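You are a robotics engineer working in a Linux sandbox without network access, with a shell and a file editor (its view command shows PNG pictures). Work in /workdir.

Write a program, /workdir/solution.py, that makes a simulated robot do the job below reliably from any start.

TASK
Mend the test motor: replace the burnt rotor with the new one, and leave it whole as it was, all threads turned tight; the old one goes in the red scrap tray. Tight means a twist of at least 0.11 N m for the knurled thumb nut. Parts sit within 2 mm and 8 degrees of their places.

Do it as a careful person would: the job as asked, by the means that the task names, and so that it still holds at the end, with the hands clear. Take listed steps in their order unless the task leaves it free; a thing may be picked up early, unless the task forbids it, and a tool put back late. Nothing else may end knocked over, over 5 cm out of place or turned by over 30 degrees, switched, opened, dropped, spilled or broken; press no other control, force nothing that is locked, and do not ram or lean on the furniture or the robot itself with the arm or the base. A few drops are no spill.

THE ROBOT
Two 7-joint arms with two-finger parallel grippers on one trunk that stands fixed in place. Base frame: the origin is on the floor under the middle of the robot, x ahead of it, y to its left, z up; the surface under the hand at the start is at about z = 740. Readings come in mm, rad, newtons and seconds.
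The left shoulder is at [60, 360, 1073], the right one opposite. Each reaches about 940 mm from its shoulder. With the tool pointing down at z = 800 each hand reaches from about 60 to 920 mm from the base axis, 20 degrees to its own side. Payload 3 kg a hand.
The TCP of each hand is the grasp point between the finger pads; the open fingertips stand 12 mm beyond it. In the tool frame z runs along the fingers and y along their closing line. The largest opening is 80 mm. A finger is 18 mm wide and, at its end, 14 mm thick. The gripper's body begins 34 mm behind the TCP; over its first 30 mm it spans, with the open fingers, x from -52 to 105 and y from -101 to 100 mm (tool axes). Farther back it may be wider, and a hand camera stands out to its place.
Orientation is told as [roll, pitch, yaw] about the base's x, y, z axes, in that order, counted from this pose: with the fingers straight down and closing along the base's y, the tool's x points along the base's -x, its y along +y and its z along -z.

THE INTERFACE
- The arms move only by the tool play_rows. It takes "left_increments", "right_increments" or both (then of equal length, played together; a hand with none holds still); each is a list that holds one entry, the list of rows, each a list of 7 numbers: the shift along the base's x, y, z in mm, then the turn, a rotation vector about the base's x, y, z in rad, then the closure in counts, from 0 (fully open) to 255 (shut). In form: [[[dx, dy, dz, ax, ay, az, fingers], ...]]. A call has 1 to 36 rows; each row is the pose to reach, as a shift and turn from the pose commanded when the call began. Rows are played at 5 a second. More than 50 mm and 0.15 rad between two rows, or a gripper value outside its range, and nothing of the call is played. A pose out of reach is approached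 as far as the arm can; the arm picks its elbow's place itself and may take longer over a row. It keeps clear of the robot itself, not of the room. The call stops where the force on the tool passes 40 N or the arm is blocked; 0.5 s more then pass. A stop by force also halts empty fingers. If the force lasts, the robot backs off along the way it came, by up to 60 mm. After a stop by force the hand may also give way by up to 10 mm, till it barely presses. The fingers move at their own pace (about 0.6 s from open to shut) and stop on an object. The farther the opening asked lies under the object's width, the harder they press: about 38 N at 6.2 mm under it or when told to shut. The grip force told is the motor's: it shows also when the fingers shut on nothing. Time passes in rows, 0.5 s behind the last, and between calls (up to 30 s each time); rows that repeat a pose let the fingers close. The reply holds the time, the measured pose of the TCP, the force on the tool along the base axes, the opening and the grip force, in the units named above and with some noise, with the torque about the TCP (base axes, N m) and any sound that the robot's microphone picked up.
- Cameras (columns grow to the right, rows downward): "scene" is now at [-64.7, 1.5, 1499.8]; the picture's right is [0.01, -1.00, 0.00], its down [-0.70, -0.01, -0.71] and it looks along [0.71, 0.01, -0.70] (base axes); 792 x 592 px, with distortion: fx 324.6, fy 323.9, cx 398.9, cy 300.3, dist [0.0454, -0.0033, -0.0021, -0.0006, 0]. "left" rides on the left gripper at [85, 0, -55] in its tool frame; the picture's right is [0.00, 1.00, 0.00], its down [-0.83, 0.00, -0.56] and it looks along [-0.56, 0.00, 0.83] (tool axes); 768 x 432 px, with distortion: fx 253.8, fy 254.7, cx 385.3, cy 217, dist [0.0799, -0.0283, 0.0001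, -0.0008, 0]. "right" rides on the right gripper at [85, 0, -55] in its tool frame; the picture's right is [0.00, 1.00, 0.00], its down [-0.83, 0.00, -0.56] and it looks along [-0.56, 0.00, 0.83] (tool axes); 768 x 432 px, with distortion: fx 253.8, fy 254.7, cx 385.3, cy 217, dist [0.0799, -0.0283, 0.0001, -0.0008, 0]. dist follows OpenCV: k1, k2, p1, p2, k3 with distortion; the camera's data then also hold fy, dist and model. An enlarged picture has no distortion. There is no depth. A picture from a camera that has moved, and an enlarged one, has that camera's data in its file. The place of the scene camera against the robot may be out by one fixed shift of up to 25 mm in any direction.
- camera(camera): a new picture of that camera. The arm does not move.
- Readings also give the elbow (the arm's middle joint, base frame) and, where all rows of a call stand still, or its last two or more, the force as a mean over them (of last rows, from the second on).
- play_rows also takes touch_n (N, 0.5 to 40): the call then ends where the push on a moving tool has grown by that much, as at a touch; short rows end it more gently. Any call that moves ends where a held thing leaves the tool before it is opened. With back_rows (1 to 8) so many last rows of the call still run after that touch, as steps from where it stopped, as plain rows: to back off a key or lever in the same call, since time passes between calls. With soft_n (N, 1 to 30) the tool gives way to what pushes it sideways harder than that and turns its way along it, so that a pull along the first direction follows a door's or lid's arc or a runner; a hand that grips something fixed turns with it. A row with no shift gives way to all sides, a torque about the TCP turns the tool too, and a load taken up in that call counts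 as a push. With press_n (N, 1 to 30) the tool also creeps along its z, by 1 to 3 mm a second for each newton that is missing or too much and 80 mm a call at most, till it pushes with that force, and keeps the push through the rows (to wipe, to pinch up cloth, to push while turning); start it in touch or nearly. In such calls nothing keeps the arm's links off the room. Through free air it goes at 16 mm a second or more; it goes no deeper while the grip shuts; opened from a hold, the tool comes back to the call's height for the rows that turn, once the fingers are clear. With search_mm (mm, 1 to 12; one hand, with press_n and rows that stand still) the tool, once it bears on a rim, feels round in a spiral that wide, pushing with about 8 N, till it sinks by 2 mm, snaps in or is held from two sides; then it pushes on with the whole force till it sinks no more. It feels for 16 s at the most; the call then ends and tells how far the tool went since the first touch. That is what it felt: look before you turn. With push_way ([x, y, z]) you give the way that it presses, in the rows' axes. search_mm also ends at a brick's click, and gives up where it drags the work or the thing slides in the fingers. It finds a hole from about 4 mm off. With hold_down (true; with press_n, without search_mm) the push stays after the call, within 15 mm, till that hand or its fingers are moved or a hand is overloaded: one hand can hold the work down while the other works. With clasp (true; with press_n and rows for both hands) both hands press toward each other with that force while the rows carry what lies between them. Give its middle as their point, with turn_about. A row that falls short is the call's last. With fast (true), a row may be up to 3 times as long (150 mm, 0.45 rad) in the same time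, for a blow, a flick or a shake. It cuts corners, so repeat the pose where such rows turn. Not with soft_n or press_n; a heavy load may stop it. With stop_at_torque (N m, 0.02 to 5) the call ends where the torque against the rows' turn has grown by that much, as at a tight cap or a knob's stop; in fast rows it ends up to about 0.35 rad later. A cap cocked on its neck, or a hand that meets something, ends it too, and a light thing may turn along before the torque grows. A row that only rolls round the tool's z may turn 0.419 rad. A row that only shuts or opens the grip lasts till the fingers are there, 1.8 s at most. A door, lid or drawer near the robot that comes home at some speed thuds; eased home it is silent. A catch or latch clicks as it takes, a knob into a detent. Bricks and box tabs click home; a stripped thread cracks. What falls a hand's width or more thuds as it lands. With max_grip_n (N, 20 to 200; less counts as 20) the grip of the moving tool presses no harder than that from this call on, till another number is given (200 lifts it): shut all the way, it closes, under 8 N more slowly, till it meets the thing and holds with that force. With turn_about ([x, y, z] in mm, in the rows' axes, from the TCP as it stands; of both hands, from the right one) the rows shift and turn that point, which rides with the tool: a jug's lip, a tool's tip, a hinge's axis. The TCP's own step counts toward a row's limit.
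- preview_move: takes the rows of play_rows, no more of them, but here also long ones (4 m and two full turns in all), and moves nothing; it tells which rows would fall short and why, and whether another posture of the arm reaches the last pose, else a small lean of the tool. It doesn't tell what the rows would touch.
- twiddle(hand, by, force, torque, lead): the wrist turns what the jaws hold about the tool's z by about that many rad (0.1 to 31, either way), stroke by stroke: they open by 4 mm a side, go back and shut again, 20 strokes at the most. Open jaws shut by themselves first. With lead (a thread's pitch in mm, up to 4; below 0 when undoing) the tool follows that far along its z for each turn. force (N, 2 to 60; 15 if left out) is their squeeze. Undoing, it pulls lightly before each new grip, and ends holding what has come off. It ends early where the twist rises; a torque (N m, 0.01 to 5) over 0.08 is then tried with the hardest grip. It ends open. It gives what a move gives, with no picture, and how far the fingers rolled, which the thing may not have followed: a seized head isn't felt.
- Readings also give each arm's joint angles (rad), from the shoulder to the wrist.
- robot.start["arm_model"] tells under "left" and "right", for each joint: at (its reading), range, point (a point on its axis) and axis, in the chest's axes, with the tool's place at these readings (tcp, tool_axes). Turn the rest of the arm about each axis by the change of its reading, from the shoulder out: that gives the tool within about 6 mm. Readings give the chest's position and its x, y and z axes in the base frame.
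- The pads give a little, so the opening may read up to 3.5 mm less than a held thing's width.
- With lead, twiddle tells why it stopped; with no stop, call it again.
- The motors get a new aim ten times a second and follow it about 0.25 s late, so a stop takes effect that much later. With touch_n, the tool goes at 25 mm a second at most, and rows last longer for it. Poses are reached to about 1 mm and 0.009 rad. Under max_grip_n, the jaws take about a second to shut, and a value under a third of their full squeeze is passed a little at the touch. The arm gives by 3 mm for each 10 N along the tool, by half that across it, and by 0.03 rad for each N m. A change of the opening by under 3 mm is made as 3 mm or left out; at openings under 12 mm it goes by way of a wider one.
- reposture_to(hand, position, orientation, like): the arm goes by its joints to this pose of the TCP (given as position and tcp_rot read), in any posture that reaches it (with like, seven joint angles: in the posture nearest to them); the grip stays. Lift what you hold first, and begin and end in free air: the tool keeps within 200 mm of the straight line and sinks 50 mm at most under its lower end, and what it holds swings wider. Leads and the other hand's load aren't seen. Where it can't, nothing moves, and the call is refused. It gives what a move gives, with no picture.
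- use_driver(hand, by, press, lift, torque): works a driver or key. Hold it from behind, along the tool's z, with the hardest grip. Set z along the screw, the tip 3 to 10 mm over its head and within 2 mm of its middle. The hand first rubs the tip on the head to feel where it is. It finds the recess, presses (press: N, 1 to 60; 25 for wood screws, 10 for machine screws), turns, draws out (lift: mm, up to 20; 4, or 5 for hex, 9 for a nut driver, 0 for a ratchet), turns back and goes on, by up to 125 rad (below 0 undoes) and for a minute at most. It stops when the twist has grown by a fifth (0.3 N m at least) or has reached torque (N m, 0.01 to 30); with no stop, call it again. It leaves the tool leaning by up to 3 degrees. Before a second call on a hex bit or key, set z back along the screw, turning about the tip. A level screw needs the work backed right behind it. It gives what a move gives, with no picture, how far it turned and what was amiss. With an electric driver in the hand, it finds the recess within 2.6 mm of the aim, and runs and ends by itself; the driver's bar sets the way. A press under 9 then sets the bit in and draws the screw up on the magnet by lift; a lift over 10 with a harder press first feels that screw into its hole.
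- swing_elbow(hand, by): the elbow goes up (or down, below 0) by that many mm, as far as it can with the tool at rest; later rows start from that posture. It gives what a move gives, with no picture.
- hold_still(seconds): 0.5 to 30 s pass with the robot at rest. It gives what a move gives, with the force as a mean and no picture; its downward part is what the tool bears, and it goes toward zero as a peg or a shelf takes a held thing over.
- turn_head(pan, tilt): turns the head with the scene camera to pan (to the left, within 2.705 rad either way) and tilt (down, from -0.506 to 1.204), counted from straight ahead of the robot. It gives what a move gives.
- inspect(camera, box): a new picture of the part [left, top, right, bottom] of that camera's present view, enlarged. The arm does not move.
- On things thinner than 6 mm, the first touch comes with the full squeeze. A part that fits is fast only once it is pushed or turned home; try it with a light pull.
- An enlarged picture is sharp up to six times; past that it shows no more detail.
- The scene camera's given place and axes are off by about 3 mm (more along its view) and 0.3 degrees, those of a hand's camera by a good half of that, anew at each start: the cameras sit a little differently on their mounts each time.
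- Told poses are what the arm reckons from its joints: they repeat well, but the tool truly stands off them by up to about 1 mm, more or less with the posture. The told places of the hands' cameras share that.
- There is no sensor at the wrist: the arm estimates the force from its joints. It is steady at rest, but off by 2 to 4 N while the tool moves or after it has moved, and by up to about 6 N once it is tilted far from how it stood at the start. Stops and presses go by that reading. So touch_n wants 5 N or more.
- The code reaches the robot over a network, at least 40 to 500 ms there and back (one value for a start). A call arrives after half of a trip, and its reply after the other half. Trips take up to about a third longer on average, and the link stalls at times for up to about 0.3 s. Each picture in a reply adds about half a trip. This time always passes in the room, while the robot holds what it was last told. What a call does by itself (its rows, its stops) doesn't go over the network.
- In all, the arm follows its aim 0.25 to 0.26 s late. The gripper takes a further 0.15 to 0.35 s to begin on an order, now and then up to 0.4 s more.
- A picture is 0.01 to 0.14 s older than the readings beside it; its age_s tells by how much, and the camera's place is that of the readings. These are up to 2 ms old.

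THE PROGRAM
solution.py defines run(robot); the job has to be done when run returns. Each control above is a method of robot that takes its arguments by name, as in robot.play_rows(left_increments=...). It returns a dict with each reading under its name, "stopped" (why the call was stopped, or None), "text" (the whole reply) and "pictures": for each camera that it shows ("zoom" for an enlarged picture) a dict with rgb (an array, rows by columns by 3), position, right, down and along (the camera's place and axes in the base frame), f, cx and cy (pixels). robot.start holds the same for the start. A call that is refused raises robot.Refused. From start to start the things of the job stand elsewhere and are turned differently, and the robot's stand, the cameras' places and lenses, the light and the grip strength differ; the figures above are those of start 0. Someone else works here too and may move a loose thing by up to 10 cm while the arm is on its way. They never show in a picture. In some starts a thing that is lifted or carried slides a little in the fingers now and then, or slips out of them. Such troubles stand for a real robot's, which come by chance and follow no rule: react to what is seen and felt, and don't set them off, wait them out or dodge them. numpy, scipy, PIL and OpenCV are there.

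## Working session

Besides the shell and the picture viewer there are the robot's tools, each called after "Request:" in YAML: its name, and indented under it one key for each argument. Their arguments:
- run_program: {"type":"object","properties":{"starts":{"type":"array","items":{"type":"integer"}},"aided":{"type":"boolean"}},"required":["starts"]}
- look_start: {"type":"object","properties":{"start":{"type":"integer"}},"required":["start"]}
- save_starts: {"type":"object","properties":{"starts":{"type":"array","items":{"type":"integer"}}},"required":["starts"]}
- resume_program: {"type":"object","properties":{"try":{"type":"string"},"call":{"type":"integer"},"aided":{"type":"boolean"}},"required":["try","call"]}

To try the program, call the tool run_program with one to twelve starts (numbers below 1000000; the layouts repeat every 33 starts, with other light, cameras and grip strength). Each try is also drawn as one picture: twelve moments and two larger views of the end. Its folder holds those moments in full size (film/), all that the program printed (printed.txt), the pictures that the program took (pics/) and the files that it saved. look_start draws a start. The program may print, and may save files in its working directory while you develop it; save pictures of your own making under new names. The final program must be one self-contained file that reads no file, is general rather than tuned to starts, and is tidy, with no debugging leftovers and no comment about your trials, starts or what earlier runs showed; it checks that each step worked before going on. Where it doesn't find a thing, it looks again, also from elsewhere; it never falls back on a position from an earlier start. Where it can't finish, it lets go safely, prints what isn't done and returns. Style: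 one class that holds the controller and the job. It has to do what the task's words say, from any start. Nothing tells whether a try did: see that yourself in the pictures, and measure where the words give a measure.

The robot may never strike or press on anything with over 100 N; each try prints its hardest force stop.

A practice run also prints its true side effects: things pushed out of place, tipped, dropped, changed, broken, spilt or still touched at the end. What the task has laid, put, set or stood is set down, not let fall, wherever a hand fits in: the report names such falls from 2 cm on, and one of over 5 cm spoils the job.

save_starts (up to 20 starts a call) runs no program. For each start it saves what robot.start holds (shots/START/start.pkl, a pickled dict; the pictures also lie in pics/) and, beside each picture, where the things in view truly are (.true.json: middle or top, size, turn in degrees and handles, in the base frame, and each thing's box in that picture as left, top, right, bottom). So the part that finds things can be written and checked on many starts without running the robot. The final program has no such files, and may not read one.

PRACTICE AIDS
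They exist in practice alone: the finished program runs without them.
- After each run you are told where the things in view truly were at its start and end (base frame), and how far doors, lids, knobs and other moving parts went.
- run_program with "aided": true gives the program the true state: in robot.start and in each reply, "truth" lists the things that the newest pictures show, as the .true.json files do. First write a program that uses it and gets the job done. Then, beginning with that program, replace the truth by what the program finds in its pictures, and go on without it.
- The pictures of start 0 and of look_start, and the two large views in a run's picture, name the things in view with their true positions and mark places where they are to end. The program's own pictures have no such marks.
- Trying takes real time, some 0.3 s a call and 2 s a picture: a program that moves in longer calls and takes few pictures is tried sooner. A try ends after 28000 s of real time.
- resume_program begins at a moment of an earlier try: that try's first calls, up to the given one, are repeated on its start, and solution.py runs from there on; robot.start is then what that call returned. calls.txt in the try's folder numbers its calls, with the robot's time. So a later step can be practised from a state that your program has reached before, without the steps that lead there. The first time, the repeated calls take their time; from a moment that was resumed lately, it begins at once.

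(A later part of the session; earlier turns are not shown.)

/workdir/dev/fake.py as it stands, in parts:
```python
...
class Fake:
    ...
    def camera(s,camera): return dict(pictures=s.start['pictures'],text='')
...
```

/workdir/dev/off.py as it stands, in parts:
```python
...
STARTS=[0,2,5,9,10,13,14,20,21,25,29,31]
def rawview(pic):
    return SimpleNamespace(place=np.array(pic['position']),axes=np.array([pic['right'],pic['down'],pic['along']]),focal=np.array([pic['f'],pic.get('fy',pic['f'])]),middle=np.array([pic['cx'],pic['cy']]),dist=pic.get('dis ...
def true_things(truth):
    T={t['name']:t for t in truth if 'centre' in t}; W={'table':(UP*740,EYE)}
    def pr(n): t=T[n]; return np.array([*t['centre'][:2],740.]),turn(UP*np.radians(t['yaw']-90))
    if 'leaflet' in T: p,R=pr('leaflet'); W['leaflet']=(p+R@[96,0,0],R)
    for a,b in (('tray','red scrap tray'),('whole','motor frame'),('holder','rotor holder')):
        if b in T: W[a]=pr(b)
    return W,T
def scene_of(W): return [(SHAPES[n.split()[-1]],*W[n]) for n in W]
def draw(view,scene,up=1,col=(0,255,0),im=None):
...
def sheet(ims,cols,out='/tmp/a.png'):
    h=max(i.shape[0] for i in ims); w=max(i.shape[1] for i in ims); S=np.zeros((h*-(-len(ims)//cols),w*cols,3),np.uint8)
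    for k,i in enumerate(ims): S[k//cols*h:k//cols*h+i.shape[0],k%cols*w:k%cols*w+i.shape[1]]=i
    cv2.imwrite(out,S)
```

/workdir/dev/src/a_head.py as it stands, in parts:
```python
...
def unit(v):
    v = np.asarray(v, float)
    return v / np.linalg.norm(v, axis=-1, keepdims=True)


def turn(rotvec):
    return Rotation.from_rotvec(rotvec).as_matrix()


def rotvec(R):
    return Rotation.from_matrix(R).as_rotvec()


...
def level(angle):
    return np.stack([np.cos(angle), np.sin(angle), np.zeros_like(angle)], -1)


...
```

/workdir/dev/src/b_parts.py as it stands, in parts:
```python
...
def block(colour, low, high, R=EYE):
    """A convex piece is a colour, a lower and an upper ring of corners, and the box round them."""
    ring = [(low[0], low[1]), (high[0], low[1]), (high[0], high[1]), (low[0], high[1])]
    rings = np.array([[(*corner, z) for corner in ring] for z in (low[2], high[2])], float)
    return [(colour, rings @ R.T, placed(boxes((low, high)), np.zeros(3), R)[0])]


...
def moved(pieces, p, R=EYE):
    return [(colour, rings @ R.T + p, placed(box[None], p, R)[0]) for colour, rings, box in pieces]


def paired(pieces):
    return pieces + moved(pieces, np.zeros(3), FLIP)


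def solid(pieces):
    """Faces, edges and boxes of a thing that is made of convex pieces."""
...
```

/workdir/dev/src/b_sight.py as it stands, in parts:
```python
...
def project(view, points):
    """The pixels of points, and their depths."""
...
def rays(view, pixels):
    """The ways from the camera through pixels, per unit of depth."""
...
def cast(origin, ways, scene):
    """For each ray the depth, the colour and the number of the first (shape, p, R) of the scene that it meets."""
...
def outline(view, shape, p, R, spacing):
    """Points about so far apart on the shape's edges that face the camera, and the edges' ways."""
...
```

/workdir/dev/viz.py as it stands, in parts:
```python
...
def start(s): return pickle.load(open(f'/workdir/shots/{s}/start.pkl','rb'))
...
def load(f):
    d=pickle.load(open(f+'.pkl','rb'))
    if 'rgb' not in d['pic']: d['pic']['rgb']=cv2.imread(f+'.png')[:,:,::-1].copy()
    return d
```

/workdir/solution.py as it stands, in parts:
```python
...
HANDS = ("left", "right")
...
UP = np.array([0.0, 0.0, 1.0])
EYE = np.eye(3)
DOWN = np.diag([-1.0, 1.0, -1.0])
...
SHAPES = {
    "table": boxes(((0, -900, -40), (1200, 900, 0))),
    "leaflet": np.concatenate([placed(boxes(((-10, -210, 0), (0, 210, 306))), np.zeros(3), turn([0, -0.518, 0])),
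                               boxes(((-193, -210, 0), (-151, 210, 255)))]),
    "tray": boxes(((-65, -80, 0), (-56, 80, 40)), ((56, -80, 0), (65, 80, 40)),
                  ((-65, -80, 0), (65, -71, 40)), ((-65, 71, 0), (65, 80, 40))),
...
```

```bash
cd /workdir/dev; cat > t5.py <<'EOF'
from off import *
from scipy.spatial.transform import Rotation
def pose(last,h): return np.array(last[h+'_position']),Rotation.from_euler('xyz',last[h+'_tcp_rot']).as_matrix()@DOWN
def logs(d):
    fh=open(d+'/log.pkl','rb'); L=[]
    while 1:
        try: L.append(pickle.load(fh))
        except EOFError: return L
for s in (0,5,25):
    print(s)
    for c,k,l in logs(f'/workdir/runs/014_start{s}'): print('  ',l['t'],c,list(k)[0][:5],l['left_position'],l['left_tcp_rot'],l['right_position'],l['right_tcp_rot'])
    for f in ('sl','fl','sr','fr','m0','m1','r','w'):
        d=viz.load(f'/workdir/runs/014_start{s}/{f}'); v=rawview(d['pic']); h=d['hand']; p,R=pose(d['last'],h)
        Rc=v.axes.T@np.array([[0,1,0],[-.8266,0,-.5627],[-.5627,0,.8266]])
        print('   ',f,h,d['last']['t'],v.place-Rc@[85,0,-55],p,Rotation.from_matrix(Rc@DOWN).as_euler('xyz')*1000)
EOF
python t5.py
```

```text
0
   1.4 play_rows left_ [560.9, 143.4, 1080.3] [0.0, 0.0, -0.004] [623.7, -304.3, 1038.9] [0.0, 0.0, -0.003]
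   2.4 play_rows right [561.1, 143.3, 1080.3] [0.0, 0.0, -0.004] [623.4, -304.4, 1079.9] [0.0, 0.0, -0.003]
   3.6 play_rows left_ [650.5, 170.0, 1080.3] [0.0, 0.002, -0.004] [623.4, -304.2, 1080.1] [0.0, -0.002, -0.003]
   5.1 play_rows right [649.4, 170.4, 1079.9] [0.0, 0.0, -0.002] [649.5, -170.2, 1079.7] [-0.002, 0.0, -0.003]
   8.0 play_rows left_ [599.6, 439.7, 1080.2] [-0.002, -0.002, -0.004] [650.0, -169.9, 1080.3] [0.001, 0.0, -0.003]
   9.8 play_rows right [599.7, 440.3, 1079.8] [0.0, 0.0, -0.002] [720.4, -119.6, 899.7] [-0.002, 0.003, -0.497]
   13.5 play_rows right [599.7, 440.2, 1079.8] [0.0, 0.0, -0.002] [720.1, -120.4, 900.2] [-0.002, -0.002, 1.405]
   14.7 swing_elbow hand [599.6, 440.2, 1079.8] [0.0, 0.0, -0.002] [720.3, -119.7, 899.9] [0.0, -0.002, 1.4]
   17.7 play_rows right [599.5, 440.1, 1080.0] [0.0, 0.0, -0.002] [621.4, -61.3, 824.6] [0.002, -0.004, 0.499]
    sl left 5.1 [ 650.21  171.37 1080.41] [ 649.4  170.4 1079.9] [ 0.43 -0.17 -0.68]
    fl left 5.1 [ 650.2   171.06 1080.41] [ 649.4  170.4 1079.9] [ 0.5  -0.08 -1.98]
    sr right 5.1 [ 649.31 -169.63 1079.92] [ 649.5 -170.2 1079.7] [ 1.03 -0.22 -2.16]
    fr right 5.1 [ 649.21 -169.5  1079.92] [ 649.5 -170.2 1079.7] [ 0.98 -0.22 -1.78]
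    m0 right 9.8 [ 719.91 -120.58  899.85] [ 720.4 -119.6  899.7] [   2.41    2.94 -497.62]
    m1 right 14.7 [ 719.64 -119.86  900.23] [ 720.3 -119.7  899.9] [  -1.03   -1.52 1400.91]
    r right 17.7 [620.98 -61.55 824.86] [621.4 -61.3 824.6] [  2.19  -3.1  500.18]
    w right 17.7 [620.86 -61.63 824.87] [621.4 -61.3 824.6] [  2.3   -3.18 500.41]
5
   1.0 play_rows left_ [550.6, 300.4, 1079.5] [0.0, -0.002, -0.002] [644.8, -221.0, 1114.6] [0.0, 0.0, 0.0]
   2.3 play_rows right [550.3, 300.1, 1080.0] [0.0, -0.002, -0.002] [644.8, -221.1, 1079.5] [0.0, 0.0, 0.0]
   3.3 play_rows right [550.4, 300.2, 1080.1] [0.0, -0.002, -0.002] [649.4, -170.2, 1080.0] [-0.002, 0.0, 0.0]
   4.8 play_rows left_ [650.1, 170.0, 1079.8] [0.002, 0.0, -0.002] [650.0, -169.6, 1080.2] [0.0, 0.0, 0.0]
   7.3 play_rows right [650.0, 170.6, 1079.9] [0.0, -0.002, -0.002] [600.0, -440.2, 1080.6] [0.004, -0.002, 0.002]
   9.1 play_rows left_ [720.2, 80.1, 900.1] [-0.002, 0.001, 0.504] [600.0, -439.8, 1080.6] [0.0, -0.002, 0.0]
   12.6 play_rows left_ [719.5, 79.7, 900.2] [-0.001, 0.002, -1.402] [600.1, -439.8, 1080.1] [0.0, 0.0, 0.0]
   13.7 swing_elbow hand [719.9, 80.4, 900.2] [-0.001, 0.002, -1.4] [600.4, -439.8, 1080.1] [0.0, 0.0, 0.0]
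   18.0 play_rows left_ [626.4, 58.1, 824.2] [0.004, 0.0, 0.501] [600.0, -440.0, 1080.3] [0.0, 0.0, 0.0]
    sl left 4.8 [ 649.67  169.17 1080.56] [ 650.1  170.  1079.8] [ 1.89  0.5  -1.5 ]
    fl left 4.8 [ 649.57  169.45 1080.15] [ 650.1  170.  1079.8] [ 1.46  0.56 -1.58]
    sr right 4.8 [ 650.7  -169.7  1080.51] [ 650.  -169.6 1080.2] [ 0.5  -0.08 -0.39]
    fr right 4.8 [ 650.79 -169.6  1080.39] [ 650.  -169.6 1080.2] [ 0.42  0.14 -0.3 ]
    m0 left 9.1 [719.87  79.43 900.57] [720.2  80.1 900.1] [ -0.99   2.75 502.69]
    m1 left 13.7 [719.53  80.03 901.06] [719.9  80.4 900.2] [   -1.57     1.75 -1400.08]
    r left 18.0 [625.97  57.47 825.21] [626.4  58.1 824.2] [  4.03   0.02 500.4 ]
    w left 18.0 [625.99  57.55 825.12] [626.4  58.1 824.2] [  4.09  -0.12 500.04]
25
   0.8 play_rows left_ [582.8, 202.6, 1080.0] [0.0, -0.002, 0.0] [565.4, -258.3, 1108.7] [0.0, 0.0, 0.0]
   2.3 play_rows right [582.6, 202.7, 1079.9] [0.0, 0.0, 0.0] [565.3, -258.5, 1079.9] [0.0, 0.0, 0.0]
   4.1 play_rows left_ [649.9, 171.0, 1080.2] [0.0, -0.002, 0.0] [565.0, -258.3, 1079.9] [0.0, 0.0, 0.0]
   5.5 play_rows right [649.2, 171.1, 1080.3] [0.0, -0.002, 0.0] [650.3, -169.9, 1080.3] [-0.002, 0.002, 0.0]
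   9.5 play_rows left_ [600.5, 438.5, 1079.6] [0.0, 0.0, 0.0] [650.0, -169.9, 1079.7] [0.0, 0.0, 0.0]
   12.0 play_rows right [600.5, 439.0, 1079.8] [0.0, 0.0, 0.0] [720.1, -19.4, 900.2] [0.0, -0.002, -0.501]
   15.7 play_rows right [600.4, 438.9, 1079.9] [0.0, 0.0, 0.0] [719.7, -19.5, 900.1] [-0.003, 0.0, 1.403]
   16.9 swing_elbow hand [600.5, 438.8, 1079.9] [0.0, 0.0, 0.0] [720.0, -20.0, 900.1] [-0.002, 0.0, 1.398]
   20.9 play_rows right [600.3, 438.9, 1079.9] [0.0, -0.002, 0.0] [891.7, -160.2, 874.8] [-0.005, 0.298, 3.14]
   22.3 swing_elbow hand [600.1, 439.2, 1080.0] [0.0, 0.0, 0.002] [892.4, -160.2, 874.3] [-0.003, 0.3, 3.136]
    sl left 5.5 [ 649.95  171.99 1081.08] [ 649.2  171.1 1080.3] [-0.79 -0.94  0.47]
    fl left 5.5 [ 649.74  171.56 1081.07] [ 649.2  171.1 1080.3] [-0.74 -0.84  0.09]
    sr right 5.5 [ 649.72 -169.95 1080.03] [ 650.3 -169.9 1080.3] [-1.23 -0.3  -0.94]
    fr right 5.5 [ 649.62 -169.94 1080.04] [ 650.3 -169.9 1080.3] [-1.22 -0.44 -0.82]
    m0 right 12.0 [719.22 -19.89 900.24] [720.1 -19.4 900.2] [  -0.99   -1.65 -500.68]
    m1 right 16.9 [719.56 -20.27 900.29] [720.  -20.  900.1] [  -2.83    1.38 1398.  ]
    r right 22.3 [ 892.04 -159.91  873.76] [ 892.4 -160.2  874.3] [   0.83  301.17 3137.87]
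    w right 22.3 [ 892.14 -160.15  874.28] [ 892.4 -160.2  874.3] [   1.54  301.05 3138.02]
```

```bash
cd /workdir/dev; cat >> src/b_sight.py <<'EOF'


def ramp(value, none, full):
    return np.clip((value - none) / (full - none), 0, 1)


def tones(rgb):
    """Warmth, greenness and brightness; a colour cast shifts each by a constant."""
    red, green, blue = np.log(rgb + 6.0).transpose(2, 0, 1)
    return np.dstack([red - blue, green - (red + blue) / 2, (red + green + blue) / 3])


def colour_shares(rgb, mat):
    """How well each pixel goes with each colour, from 0 to 1, given the tones of the bench mat."""
    warmth, green, bright = (tones(rgb) - mat).transpose(2, 0, 1)
    thing, strong = ramp(warmth, 0.18, 0.36), ramp(warmth, 0.7, 1.0)
    hue = green / np.maximum(warmth - 0.5, 0.3)
    red, grey = ramp(hue, -0.2, -0.4), thing * (1 - strong)
    return np.dstack([1 - thing, strong * red, strong * (1 - red) * ramp(hue, 0.24, 0.17), strong * ramp(hue, 0.12, 0.2),
                      grey * ramp(bright, -0.5, -0.1), grey * ramp(bright, 0.3, -0.1), grey, thing]).astype(np.float32)


def inside(view, pixels, depth, margin=0):
    return (depth > 20) & (pixels >= margin).all(-1) & (pixels <= view.size - 1 - margin).all(-1)


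def sample(picture, pixels):
    flat = pixels.astype(np.float32)
    return cv2.remap(picture, flat[..., 0], flat[..., 1], cv2.INTER_LINEAR, borderMode=cv2.BORDER_REPLICATE)


def backdrop(view, scene, stride=3):
    """The depth at each pixel if only the scene were there, and how well the picture goes with that."""
    grid = np.stack(np.meshgrid(*(np.arange(n)[1::stride] for n in view.size)), -1)
    depth, colour, which = cast(view.place, rays(view, grid.reshape(-1, 2)), scene + view.own)
    depth[(which < 0) | (which >= len(scene))] = 0
    rows, columns = (np.minimum(np.arange(n) // stride, m - 1) for n, m in zip(view.size[::-1], grid.shape))
    depth, colour = (a.reshape(grid.shape[:2])[rows][:, columns] for a in (depth, colour))
    return depth, np.take_along_axis(view.shares, colour[..., None], 2)[..., 0]


def skin(shape, R, rng, count):
    """Points on what shows of a shape from above, about its origin, and their colours."""
    points, colours = [], []
    corners = shape.ends.reshape(-1, 3) @ R.T
    for eye in (level(np.arange(6) * np.pi / 3) * 0.8 + UP) * 2000:
        ways = unit(rng.uniform(corners.min(0), corners.max(0), (count, 3)) - eye)
        depth, colour, which = cast(eye, ways, [(shape, np.zeros(3), R)])
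        points.append(eye + ways[which == 0] * depth[which == 0, None])
        colours.append(colour[which == 0])
    order = rng.permutation(sum(map(len, points)))[:count]
    return np.concatenate(points)[order], np.concatenate(colours)[order]


def search(views, scene, shape, rests, key, allowed, tries=2500):
    """Likely poses of a shape, best first. Each rest is a height and axes, and may be turned about the vertical;
    the trials start at pixels of the key colour that the scene doesn't account for."""
    rng = np.random.default_rng(0)
    behind = [backdrop(view, scene) for view in views]

    def evidence(poses, height, points, colours):
        cos, sin = np.cos(poses[:, 2:]), np.sin(poses[:, 2:])
        world = np.stack(np.broadcast_arrays(poses[:, :1] + cos * points[:, 0] - sin * points[:, 1],
                                             poses[:, 1:2] + sin * points[:, 0] + cos * points[:, 1],
                                             height + points[:, 2]), -1)
        weight, total = np.where(colours == key, 2.0, 1.0), 0.0
        for view, (far, explained) in zip(views, behind):
            pixels, depth = project(view, world)
            u, v = np.clip(pixels + 0.5, 0, view.size - 1).astype(int).transpose(2, 0, 1)
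            gain = 1.3 * view.shares[v, u, colours] - explained[v, u] - 0.3
            total = total + (gain * (inside(view, pixels, depth) & (depth < far[v, u] + 5))) @ weight
        return np.where(allowed(poses), total / weight.sum() / len(views), -1.0)

    found = []
    for height, R in rests:
        points, colours = skin(shape, R, rng, 400 if shape.radius > 200 else 150)
        poses = [np.zeros((0, 3))]
        for view, (far, explained) in zip(views, behind):
            v, u = np.nonzero((view.shares[..., key] - explained > 0.5) & (far > 0))
            if len(u) and key in colours:
                pick, yaw = rng.integers(len(u), size=tries), rng.uniform(-np.pi, np.pi, tries)
                ways = rays(view, np.c_[u[pick], v[pick]])
                spot = Rotation.from_rotvec(yaw[:, None] * UP).apply(rng.choice(points[colours == key], tries))
                p = view.place + ways * ((height + spot[:, 2] - view.place[2]) / ways[:, 2])[:, None] - spot
                poses.append(np.c_[p[:, :2], yaw])
        poses = np.concatenate(poses)
        poses = poses[allowed(poses)]
        marks = evidence(poses, height, points, colours)
        for _ in range(3):
            if len(poses) and marks.max() > 0:
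                pose = poses[marks.argmax()]
                for size in 0.25 * 0.65 ** np.arange(7):
                    near = np.vstack([pose, pose + size * rng.normal(size=(80, 3)) * [shape.radius / 2, shape.radius / 2, 1]])
                    gains = evidence(near, height, points, colours)
                    pose = near[gains.argmax()]
                found.append((gains.max(), np.append(pose[:2], height), turn(UP * pose[2]) @ R))
                marks[(np.linalg.norm(poses[:, :2] - poses[marks.argmax(), :2], axis=1) < shape.radius)
                      & (np.cos(poses[:, 2] - pose[2]) > 0.7)] = 0
    return [pose for _, *pose in sorted(found, key=lambda entry: -entry[0])]


def edges(view, scene, shape, p, R, reach):
    """Looks for the shape's edges within reach of their places. For each point it returns how a change of pose
    moves it, how far off the edge is, how clear that edge is, and whether two colours should meet there."""
    scale = max(np.linalg.norm(p - view.place), 50) / view.focal[0]
    points, ways = outline(view, shape, p, R, max(3 * scale, shape.radius / 80))
    pixels, depth = project(view, points)
    scene = scene + view.own + [(shape, p, R)]
    keep = np.flatnonzero(inside(view, pixels, depth, 4))
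    keep = keep[cast(view.place, (points[keep] - view.place) / depth[keep, None], scene)[0] > depth[keep] - 0.3]
    if not len(keep):
        return np.zeros((0, 6)), *np.zeros((3, 0))
    points, ways, pixels = points[keep], ways[keep], pixels[keep]
    across = unit((project(view, points + 0.1 * ways)[0] - pixels + 1e-9) @ [[0, 1], [-1, 0]])
    slope = np.stack([((project(view, points + 0.1 * axis)[0] - pixels) * across).sum(1) * 10 for axis in EYE], 1)
    pitch = 1 / np.linalg.norm(slope, axis=1)
    colours = [cast(view.place, rays(view, pixels + side * across), scene)[1] for side in (-1.5, 1.5)]
    steps = np.arange(-int(reach / scale) - 5, int(reach / scale) + 6)
    lines = pixels[:, None] + steps[:, None] * across[:, None]
    rgb = sample(view.rgb, lines)
    shares = np.concatenate([sample(half, lines) for half in np.split(view.shares, 2, -1)], -1)
    contrast = np.linalg.norm(rgb[:, 2:] - rgb[:, :-2], axis=-1)[:, 1:-1] / np.sqrt(rgb.sum(-1) + 30)[:, 2:-2]
    index = np.arange(len(points))
    agrees = shares[index, :-4, colours[0]] * shares[index, 4:, colours[1]]
    best = (np.sqrt(contrast) * (agrees + 0.15) * np.exp(-(steps[2:-2] / steps[-1]) ** 2))[:, 1:-1].argmax(1) + 1
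    for _ in range(2):
        best = np.clip(best + contrast[index[:, None], best[:, None] + [-1, 0, 1]].argmax(1) - 1, 1, len(steps) - 6)
    before, peak, after = contrast[index[:, None], best[:, None] + [-1, 0, 1]].T
    off = steps[best + 2] + np.clip((after - before) / np.maximum(4 * peak - 2 * before - 2 * after, 1e-6), -1, 1)
    clear = ramp(peak, 0.15, 0.8) * (peak >= np.maximum(before, after)) * (0.8 * agrees[index, best] + 0.2)
    return (np.c_[slope, np.cross(points - p, slope)] * pitch[:, None], off * pitch, clear,
            (colours[0] != colours[1]).astype(float))


def fit(views, scene, shape, pose, spread, reach=4.0):
    """Fits a shape to the edges in the views; spread is the doubt in the pose's shift and turn.
    Returns the pose and the share of its outline that was found."""
    p, R = pose
    pixel = min(np.linalg.norm(p - view.place) / view.focal[0] for view in views)
    for reach in reach * np.array([1, 0.6, 0.3, 0.15]):
        effect, off, clear, border = map(np.concatenate, zip(*(edges(view, scene, shape, p, R, reach) for view in views)))
        weight = clear * (0.4 + 0.6 * border) * 30 / max(len(off), 150) / max(pixel, 0.2) ** 2
        step, strayed = np.zeros(6), np.r_[p - pose[0], rotvec(R @ pose[1].T)]
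        for width in max(reach, 2 * pixel) * np.array([1, 0.7, 0.5, 0.4]):
            rows = effect.T * weight / (1 + ((off - effect @ step) / width) ** 2) ** 2
            step = np.linalg.solve(rows @ effect + np.diag(1 / np.square(spread)), rows @ off - strayed / np.square(spread))
        p, R = p + step[:3], turn(step[3:]) @ R
    found = clear * (np.abs(off - effect @ step) < 0.5 + 1.5 * pixel)
    return (p, R), found @ border / max(border.sum(), 15)


def grip_shape(opening):
    """The sides of the pads and their backing that face the hand's camera."""
    return solid([piece for side in (-1, 1) for colour, inner, outer in ((DARK, 0, 9.4), (PALE, 9.4, 14.2))
                  for low, high in [sorted((side * (opening / 2 + inner), side * (opening / 2 + outer)))]
                  for piece in block(colour, (8.9, low, -5.6), (9, high, 9.3))])


def finger_shape(opening):
    return solid(paired(block(DARK, (-9, opening / 2, -6), (9, opening / 2 + 14.5, 10))
                        + block(PALE, (-11, opening / 2, -60), (11, 75, -6))))
EOF
cat >> off.py <<'EOF'
def pose_of(last,h): return np.array(last[h+'_position']),Rotation.from_euler('xyz',last[h+'_tcp_rot']).as_matrix()@DOWN
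def mkview(d,mount,mat,true=None,h=None):
    v=rawview(d['pic']); h=h or d['hand']
    v.size=np.array(v.rgb.shape[1::-1]); v.raw=v.rgb; v.rgb=cv2.GaussianBlur(v.rgb.astype(np.float32),(0,0),0.8)
    R=v.axes.T@mount[1]; p=v.place-R@mount[0]; v.tcp=(p,R)
    if true is not None: v.place=p+R@true[0]; v.axes=true[1]@R.T
    v.opening=d['last'][h+'_gripper_width']; v.own=[(finger_shape(v.opening),p,R)]
    if mat is None:
        g=np.stack(np.meshgrid(np.arange(0,v.size[0],4),np.arange(0,v.size[1],4)),-1); w=rays(v,g); P=v.place+w*((740-v.place[2])/w[...,2:])
        k=(abs(P[...,0]-850)<200)&(abs(P[...,1])<500); mat=np.median(tones(v.rgb)[::4,::4][k],0)
    v.mat=mat; v.shares=colour_shares(v.rgb,mat); return v
def mount_of(st,h):
    v=rawview(st['pictures'][h]); p,R=pose_of(st,h); return R.T@(v.place-p),v.axes@R
def drawv(v,scene,up=1,**k):
    w=SimpleNamespace(**{**vars(v),'rgb':v.raw}); return draw(w,scene,up,**k)
def calib(v,mount):
    own,v.own=v.own,[]; p,R=v.tcp
    (p2,R2),q=fit([v],[],grip_shape(v.opening),v.tcp,[2,2,2,.003,.003,.003],4); v.own=own
    return (R2.T@(v.place-p2),v.axes@R2),q,(p2,R2)
EOF
cat > t6.py <<'EOF'
from off import *
ims=[]; E=[]
for s in STARTS:
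    st=viz.start(s); L=lambda f: viz.load(f'/workdir/runs/014_start{s}/{f}'); C={}
    W={}
    for f in ('sl','sr'): W.update(true_things(L(f)['truth'])[0])
    for h in HANDS:
        m=mount_of(st,h); mat=mkview(L('s'+h[0]),m,None).mat; v=mkview(L('f'+h[0]),m,mat)
        true,q,po=calib(v,m); C[h]=(m,mat,true); print(s,h,'cal',true[0]-m[0],round(q,2),rotvec(true[1].T@m[1])*1000)
        if s in (0,2,5): ims.append(drawv(v,[(grip_shape(v.opening),*po)]))
    for f in ('m0','m1'):
        d=L(f); m,mat,true=C[d['hand']]; o=[]
        for t in (None,true):
            v=mkview(d,m,mat,t); t0=time.time(); b=W['whole'][0]+UP*102
            top=solid(PIECES['bridge']+paired(moved(PIECES['nut'],np.array([0,33,6.5]))))
            (p,R),q=fit([v],[(SHAPES['base'],*W['whole']),(SHAPES['motor'],*W['whole'])],top,(b,EYE),[3,3,3,.002,.002,.05])
            e=p-b; o+=[v.tcp[1].T@e]; print('    ',f,'err(tool)',o[-1],'base',e,round(q,2),round(time.time()-t0,2),end='')
        print(); E.append(o)
E=np.array(E); print(E.mean(0),E.std(0))
sheet(ims,2)
EOF
python t6.py
```

```text
0 left cal [-1.28 -0.82  1.45] 0.32 [-0.49 -0.15  0.41]
0 right cal [-0.01 -0.51 -0.72] 0.38 [-0.27 -0.13  0.18]
     m0 err(tool) [-0.81 -0.66  0.39] base [ 0.4  -0.97 -0.39] 0.71 0.09     m0 err(tool) [-0.84 -1.17 -0.3 ] base [ 0.18 -1.44  0.3 ] 0.73 0.1
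     m1 err(tool) [0.87 0.05 1.08] base [-0.2  -0.85 -1.08] 0.74 0.1     m1 err(tool) [ 0.82 -0.43  0.4 ] base [ 0.28 -0.88 -0.4 ] 0.74 0.09
2 left cal [ 0.11 -0.16  1.66] 0.36 [ 0.22 -0.13 -0.2 ]
2 right cal [-1.68  1.84 -1.57] 0.4 [-0.43 -0.07  0.22]
     m0 err(tool) [ 1.81 -1.97  1.74] base [-2.53 -0.87 -1.73] 0.61 0.11     m0 err(tool) [ 0.1  -0.08  0.25] base [-0.12 -0.03 -0.25] 0.63 0.09
     m1 err(tool) [ 1.45 -1.49  2.66] base [ 1.21 -1.68 -2.66] 0.73 0.1     m1 err(tool) [-0.25  0.38  1.14] base [-0.33  0.31 -1.14] 0.74 0.09
5 left cal [-2.45 -0.56 -0.07] 0.36 [ 0.7  -0.12 -0.51]
5 right cal [-0.58  0.85  1.36] 0.27 [ 0.02 -0.14 -0.08]
     m0 err(tool) [ 2.79  0.41 -0.24] base [-2.64 -0.99  0.25] 0.76 0.1     m0 err(tool) [ 0.45 -0.19 -0.45] base [-0.3  -0.38  0.45] 0.77 0.1
     m1 err(tool) [ 1.58  1.16 -0.07] base [0.87 1.75 0.06] 0.75 0.1     m1 err(tool) [-0.82  0.56 -0.24] base [ 0.69 -0.71  0.24] 0.76 0.1
9 left cal [ 0.59 -0.9  -1.16] 0.51 [ 0.85 -0.04 -0.59]
9 right cal [-0.97 -1.41  2.77] 0.5 [ 0.12 -0.15 -0.08]
     m0 err(tool) [ 0.14  0.87 -2.02] base [0.29 0.83 2.02] 0.76 0.08     m0 err(tool) [-0.76 -0.51  0.6 ] base [ 0.42 -0.81 -0.6 ] 0.75 0.08
     m1 err(tool) [ 2.01  0.73 -1.94] base [-1.07 -1.85  1.94] 0.72 0.08     m1 err(tool) [ 1.12 -0.68  0.63] base [ 0.48 -1.22 -0.63] 0.72 0.1
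10 left cal [1.44 0.56 0.79] 0.43 [ 0.03 -0.12  0.  ]
10 right cal [-0.97 -0.96  1.09] 0.54 [-1.83 -0.04  1.47]
     m0 err(tool) [-1.18 -1.13 -0.48] base [ 1.57 -0.43  0.49] 0.61 0.11     m0 err(tool) [ 0.03 -0.58  0.46] base [ 0.25 -0.52 -0.46] 0.6 0.1
     m1 err(tool) [-0.73 -0.08 -0.14] base [ 0.05 -0.73  0.13] 0.7 0.1     m1 err(tool) [0.66 0.48 0.64] base [ 0.36  0.74 -0.64] 0.7 0.1
13 left cal [ 1.5  -1.58 -1.68] 0.26 [-0.25 -0.01  0.27]
13 right cal [-3.04 -0.15  0.79] 0.34 [-0.38 -0.17  0.37]
     m0 err(tool) [ 2.47 -0.3  -0.24] base [-2.31  0.92  0.23] 0.73 0.09     m0 err(tool) [-0.43 -0.41  0.34] base [ 0.19 -0.57 -0.34] 0.71 0.09
     m1 err(tool) [ 2.91 -0.08 -0.47] base [-0.41 -2.88  0.48] 0.73 0.08     m1 err(tool) [-0.06 -0.24  0.16] base [ 0.24  0.02 -0.16] 0.75 0.09
14 left cal [ 1.57  1.6  -0.33] 0.37 [-0.12 -0.08  0.11]
14 right cal [-1.94  0.16  3.43] 0.44 [ 0.5  -0.16 -0.44]
     m0 err(tool) [-0.83 -1.45  0.99] base [ 1.43 -0.87 -0.99] 0.71 0.08     m0 err(tool) [0.63 0.15 0.77] base [-0.62 -0.17 -0.77] 0.71 0.08
     m1 err(tool) [-1.88 -2.08  1.12] base [-1.72 -2.21 -1.12] 0.71 0.08     m1 err(tool) [-0.37 -0.48  0.85] base [-0.4  -0.44 -0.85] 0.75 0.08
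20 left cal [ 1.69 -1.4  -0.82] 0.36 [ 0.99 -0.03 -0.69]
20 right cal [ 0.62 -0.77 -2.63] 0.5 [ 0.48 -0.02 -0.55]
     m0 err(tool) [-0.3   0.66  2.59] base [ 0.57  0.43 -2.6 ] 0.76 0.08     m0 err(tool) [ 0.18 -0.13  0.14] base [-0.22 -0.03 -0.14] 0.76 0.08
     m1 err(tool) [-0.69  1.26  2.41] base [-1.13  0.9  -2.41] 0.68 0.09     m1 err(tool) [-0.17  0.48 -0.02] base [-0.44  0.25  0.02] 0.7 0.08
21 left cal [ 1.12  0.89 -0.18] 0.53 [ 0.03 -0.08 -0.02]
21 right cal [-0.73 -1.34  1.47] 0.59 [-0.72 -0.17  0.52]
     m0 err(tool) [ 1.01  1.45 -0.92] base [-0.19  1.76  0.92] 0.62 0.09     m0 err(tool) [0.15 0.14 0.59] base [-0.07  0.19 -0.59] 0.63 0.08
     m1 err(tool) [ 1.14  0.02 -0.31] base [-0.22 -1.12  0.31] 0.73 0.08     m1 err(tool) [ 0.45 -1.28  1.04] base [ 1.18 -0.66 -1.04] 0.73 0.08
25 left cal [0.75 1.11 3.4 ] 0.49 [-0.   -0.13 -0.04]
25 right cal [-1.07  0.87  0.16] 0.51 [-0.76 -0.12  0.56]
     m0 err(tool) [ 0.9  -1.97  0.34] base [-1.73 -1.3  -0.35] 0.68 0.08     m0 err(tool) [-0.08 -1.05  0.41] base [-0.44 -0.96 -0.41] 0.69 0.08
     m1 err(tool) [ 1.11 -0.48  0.84] base [ 0.28 -1.17 -0.84] 0.73 0.08     m1 err(tool) [0.08 0.44 0.89] base [-0.44 -0.   -0.89] 0.73 0.08
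29 left cal [ 1.47  0.55 -1.87] 0.28 [ 0.23 -0.08 -0.13]
29 right cal [ 1.3  -0.67 -1.6 ] 0.33 [ 0.3  -0.06 -0.38]
     m0 err(tool) [-1.44  0.81  1.6 ] base [ 1.64  0.03 -1.61] 0.73 0.1     m0 err(tool) [-0.27  0.11  0.16] base [ 0.29 -0.03 -0.16] 0.74 0.08
     m1 err(tool) [-1.08 -0.29  1.84] base [ 0.47  1.02 -1.84] 0.74 0.08     m1 err(tool) [ 0.12 -0.98  0.37] base [ 0.94 -0.29 -0.37] 0.75 0.08
31 left cal [ 0.93 -0.5  -3.38] 0.27 [-0.3   0.03  0.33]
31 right cal [0.84 2.22 0.03] 0.3 [-0.62 -0.09  0.44]
     m0 err(tool) [-0.98  0.19  3.69] base [ 0.76  0.62 -3.69] 0.72 0.09     m0 err(tool) [-0.26 -0.29  0.58] base [ 0.37 -0.13 -0.58] 0.72 0.09
     m1 err(tool) [-1.13  0.71  3.94] base [ 0.9  -0.99 -3.94] 0.74 0.08     m1 err(tool) [-0.35  0.21  0.82] base [ 0.27 -0.31 -0.82] 0.75 0.09
[[ 0.38 -0.15  0.77]
 [ 0.   -0.23  0.43]] [[1.42 1.04 1.55]
 [0.5  0.53 0.41]]
```

View /tmp/a.png

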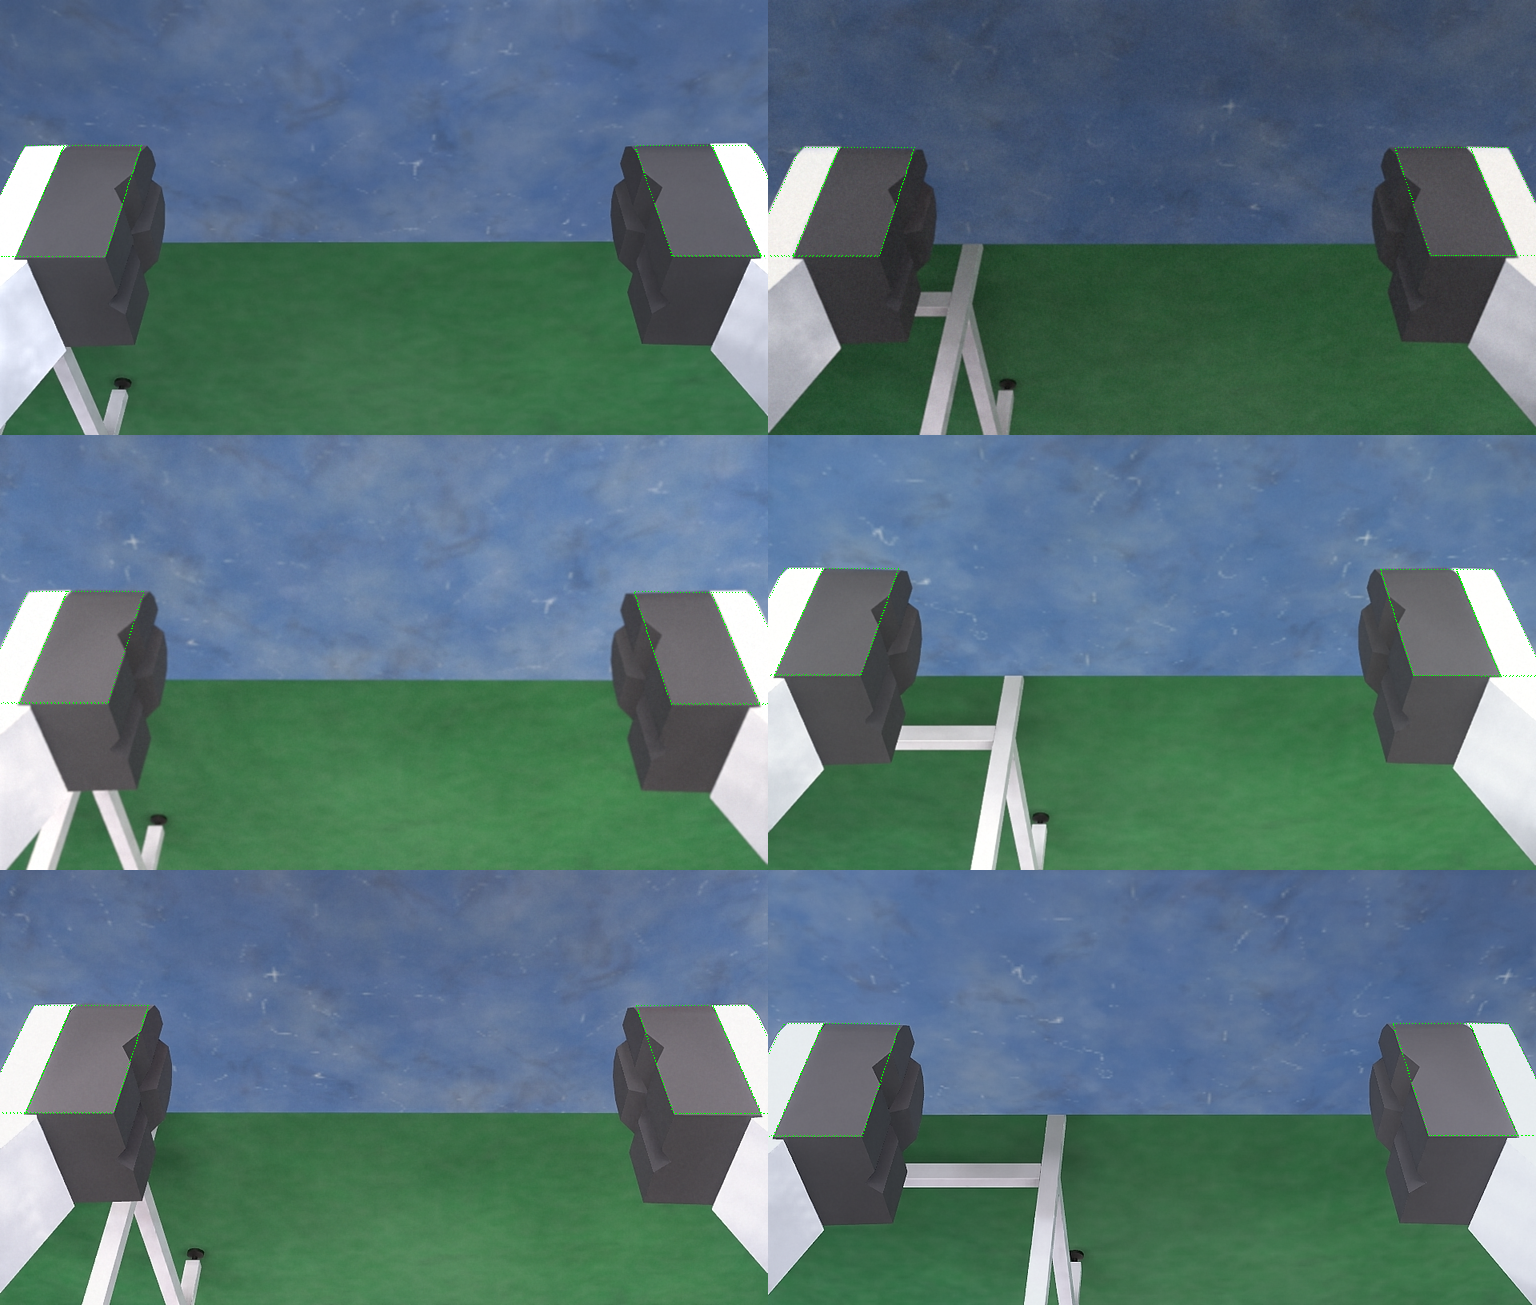

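```bash
cd /workdir/dev; sed -i 's/(8.9, low, -5.6), (9, high, 9.3)/(8.9, low, -6), (9, high, 8.9)/' src/b_sight.py
cat > t7.py <<'EOF'
from off import *
LIE=turn([0,-np.pi/2,0])
ims=[]; out={}
def ok(P): return (abs(P[:,0]-790)<290)&(abs(P[:,1])<520)
for s in map(int,sys.argv[1:] or STARTS):
    st=viz.start(s); L=lambda f: viz.load(f'/workdir/runs/014_start{s}/{f}'); C={}; V=[]; W={}; T={}
    for f in ('sl','sr'): a,b=true_things(L(f)['truth']); W.update(a); T.update(b)
    for h in HANDS:
        m=mount_of(st,h); mat=mkview(L('s'+h[0]),m,None).mat; true=calib(mkview(L('f'+h[0]),m,mat),m)[0]; C[h]=(m,mat,true); V.append(mkview(L('s'+h[0]),*C[h]))
    K={'table':(UP*740,EYE)}; print(s,end=' ')
    for n,key,rest,al,sp in (('leaflet',PRINT,(740,EYE),lambda P:(abs(P[:,0]-600)<150)&(np.cos(P[:,2])>.8)&(abs(P[:,1])<400),0),('tray',RED,(740,EYE),ok,0),('whole',BRASS,(740,EYE),ok,0),('holder',PALE,(740,EYE),ok,0),('rotor',COPPER,(754,LIE),ok,1)):
        t0=time.time(); c=search(V,scene_of(K),SHAPES[n],[rest],key,al); t1=time.time()
        r=[fit(V,scene_of(K),SHAPES[n],po,[10,10,3 if sp else .5,.1 if sp else .003,.1 if sp else .003,.2],8) for po in c]
        po,q=max(r,key=lambda x:x[1]); K[n]=po
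        tr=W[n][0] if n in W else np.array(T['new rotor']['centre'])-po[1][:,2]*6.15
        print(f'| {n} {np.round(po[0]-tr,1)} q{np.round([x[1] for x in r],2)} {t1-t0:.1f}+{time.time()-t1:.1f}s',end=' ')
    print(); out[s]=(K,C)
    ims+=[drawv(v,scene_of(K),2)[:520] for v in V[:1]]
sheet([cv2.resize(i,None,fx=.62,fy=.62,interpolation=cv2.INTER_AREA) for i in ims],2)
pickle.dump(out,open('/tmp/surv.pkl','wb'))
EOF
python t7.py
```

```text
0 | leaflet [  0.9 -27.4   0. ] q[0.76] 0.2+0.1s | tray [-0.9 -1.   0. ] q[0.68 0.68 0.38] 0.5+0.3s | whole [-0.6 -2.   0. ] q[0.78 0.78 0.79] 0.5+0.4s | holder [-1.  -3.1  0. ] q[0.85 0.85 0.49] 0.3+0.1s | rotor [-0.8 -1.3  0.5] q[0.72 0.5  0.2 ] 0.5+0.2s 
2 | leaflet [ 0.   7.4 -0. ] q[0.8] 0.2+0.0s | tray [-0.7 -0.6 -0. ] q[0.65 0.66 0.3 ] 0.5+0.3s | whole [-0.1 -1.3 -0. ] q[0.76 0.77 0.76] 0.4+0.4s | holder [ 0.1 -1.7 -0. ] q[0.85 0.49 0.5 ] 0.2+0.2s | rotor [ 0.2 -1.8 -1.3] q[0.68 0.49] 0.4+0.1s 
5 | leaflet [ -17.1 -199.3    0. ] q[0.09 0.2 ] 0.3+0.1s | tray [ 0.2  0.6 -0. ] q[0.62 0.63 0.23] 0.5+0.2s | whole [ 0.5 -0.2 -0. ] q[0.83 0.82 0.25] 0.4+0.3s | holder [-0.  -0.7 -0. ] q[0.9  0.9  0.49] 0.3+0.2s | rotor [ 0.1 -0.6  0. ] q[0.7  0.18 0.15] 0.6+0.2s 
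9 | leaflet [ 1.9  5.7 -0. ] q[0.73 0.09] 0.3+0.1s | tray [ 0.9 -0.5 -0. ] q[0.52 0.51 0.11] 0.5+0.3s | whole [ 0.7 -1.7 -0. ] q[0.79 0.79 0.79] 0.5+0.4s | holder [-0.1 -1.8  0.1] q[0.95 0.96 0.46] 0.2+0.2s | rotor [ 0.8 -0.8 -0.2] q[0.68 0.42] 0.4+0.1s 
10 | leaflet [ 1.2 -0.4  0.1] q[0.98] 0.3+0.0s | tray [-0.3 -1.4  0. ] q[0.44 0.42 0.13] 0.5+0.3s | whole [-0.3 -1.2  0. ] q[0.72 0.72 0.71] 0.5+0.5s | holder [ 0.2 -1.7  0.1] q[0.93 0.43 0.45] 0.2+0.1s | rotor [-1.6 -0.3  2.1] q[0.76 0.52 0.29] 0.4+0.1s 
13 | leaflet [0.2 1.6 0. ] q[0.93] 0.2+0.0s | tray [-0.7  0.4 -0. ] q[0.52 0.5  0.26] 0.5+0.3s | whole [-0.4 -1.4  0. ] q[0.74 0.75 0.74] 0.4+0.3s | holder [-0.7 -1.8  0.1] q[0.93 0.94 0.49] 0.2+0.1s | rotor [-0.   0.1 -0.4] q[0.7  0.52 0.24] 0.4+0.2s 
14 | leaflet [164.1  49.2   0. ] q[0.1  0.09] 0.3+0.1s | tray [-0.8 -1.5  0. ] q[0.75 0.13 0.13] 0.5+0.2s | whole [-0.9 -1.2  0. ] q[0.68 0.71 0.12] 0.4+0.2s | holder [-160.1  -12.2    0. ] q[0.63 0.63 0.22] 0.3+0.1s | rotor [ 0.1 -1.6 -1.7] q[0.64 0.26 0.3 ] 0.4+0.1s 
20 | leaflet [ 1.1 -0.6  0.1] q[0.99 0.11] 0.3+0.1s | tray [-0.4 -1.4 -0. ] q[0.65 0.66 0.33] 0.5+0.2s | whole [-0.9 -1.3  0. ] q[0.75 0.75 0.75] 0.4+0.3s | holder [-1.9 -1.4  0.1] q[0.92 0.92 0.49] 0.2+0.1s | rotor [-1.2 -0.6  0.3] q[0.64 0.45] 0.4+0.1s 
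21 | leaflet [-0.3 -4.1 -0. ] q[0.8] 0.2+0.1s | tray [-1.7 -0.4 -0. ] q[0.59 0.61 0.27] 0.5+0.3s | whole [-1.3 -0.8  0. ] q[0.79 0.78 0.79] 0.5+0.3s | holder [-1.6 -1.4  0. ] q[0.77 0.79 0.51] 0.3+0.2s | rotor [-1.9 -1.   0.1] q[0.74 0.56] 0.5+0.1s 
25 | leaflet [ 0.5 -0.9  0.1] q[0.9] 0.2+0.0s | tray [-1.  -0.8 -0. ] q[0.69 0.69 0.43] 0.5+0.3s | whole [-0.6 -1.4  0. ] q[0.81 0.8  0.81] 0.4+0.4s | holder [-0.8 -1.4  0.1] q[0.81 0.37 0.48] 0.2+0.1s | rotor [-1.4 -0.6  1.1] q[0.63 0.45] 0.5+0.1s 
29 | leaflet [ 1.2 20.   0. ] q[0.61] 0.2+0.0s | tray [-0.  -0.4 -0. ] q[0.78 0.78 0.33] 0.4+0.3s | whole [ 0.4 -1.4 -0. ] q[0.81 0.81 0.81] 0.4+0.4s | holder [-0.9 -1.9 -0. ] q[0.76 0.75 0.42] 0.2+0.1s | rotor [-0.5 -1.7 -0.9] q[0.72 0.51] 0.4+0.1s 
31 | leaflet [-22.1 203.4   0. ] q[0.09 0.08 0.11] 0.3+0.1s | tray [ 0.4 -0.9  0. ] q[0.63 0.64 0.25] 0.4+0.2s | whole [ 0.5 -0.8  0. ] q[0.78 0.77 0.78] 0.4+0.4s | holder [-0.3 -1.3  0.1] q[0.78 0.79 0.4 ] 0.3+0.1s | rotor [-0.1 -1.   0.6] q[0.72 0.5  0.16] 0.4+0.1s 
```

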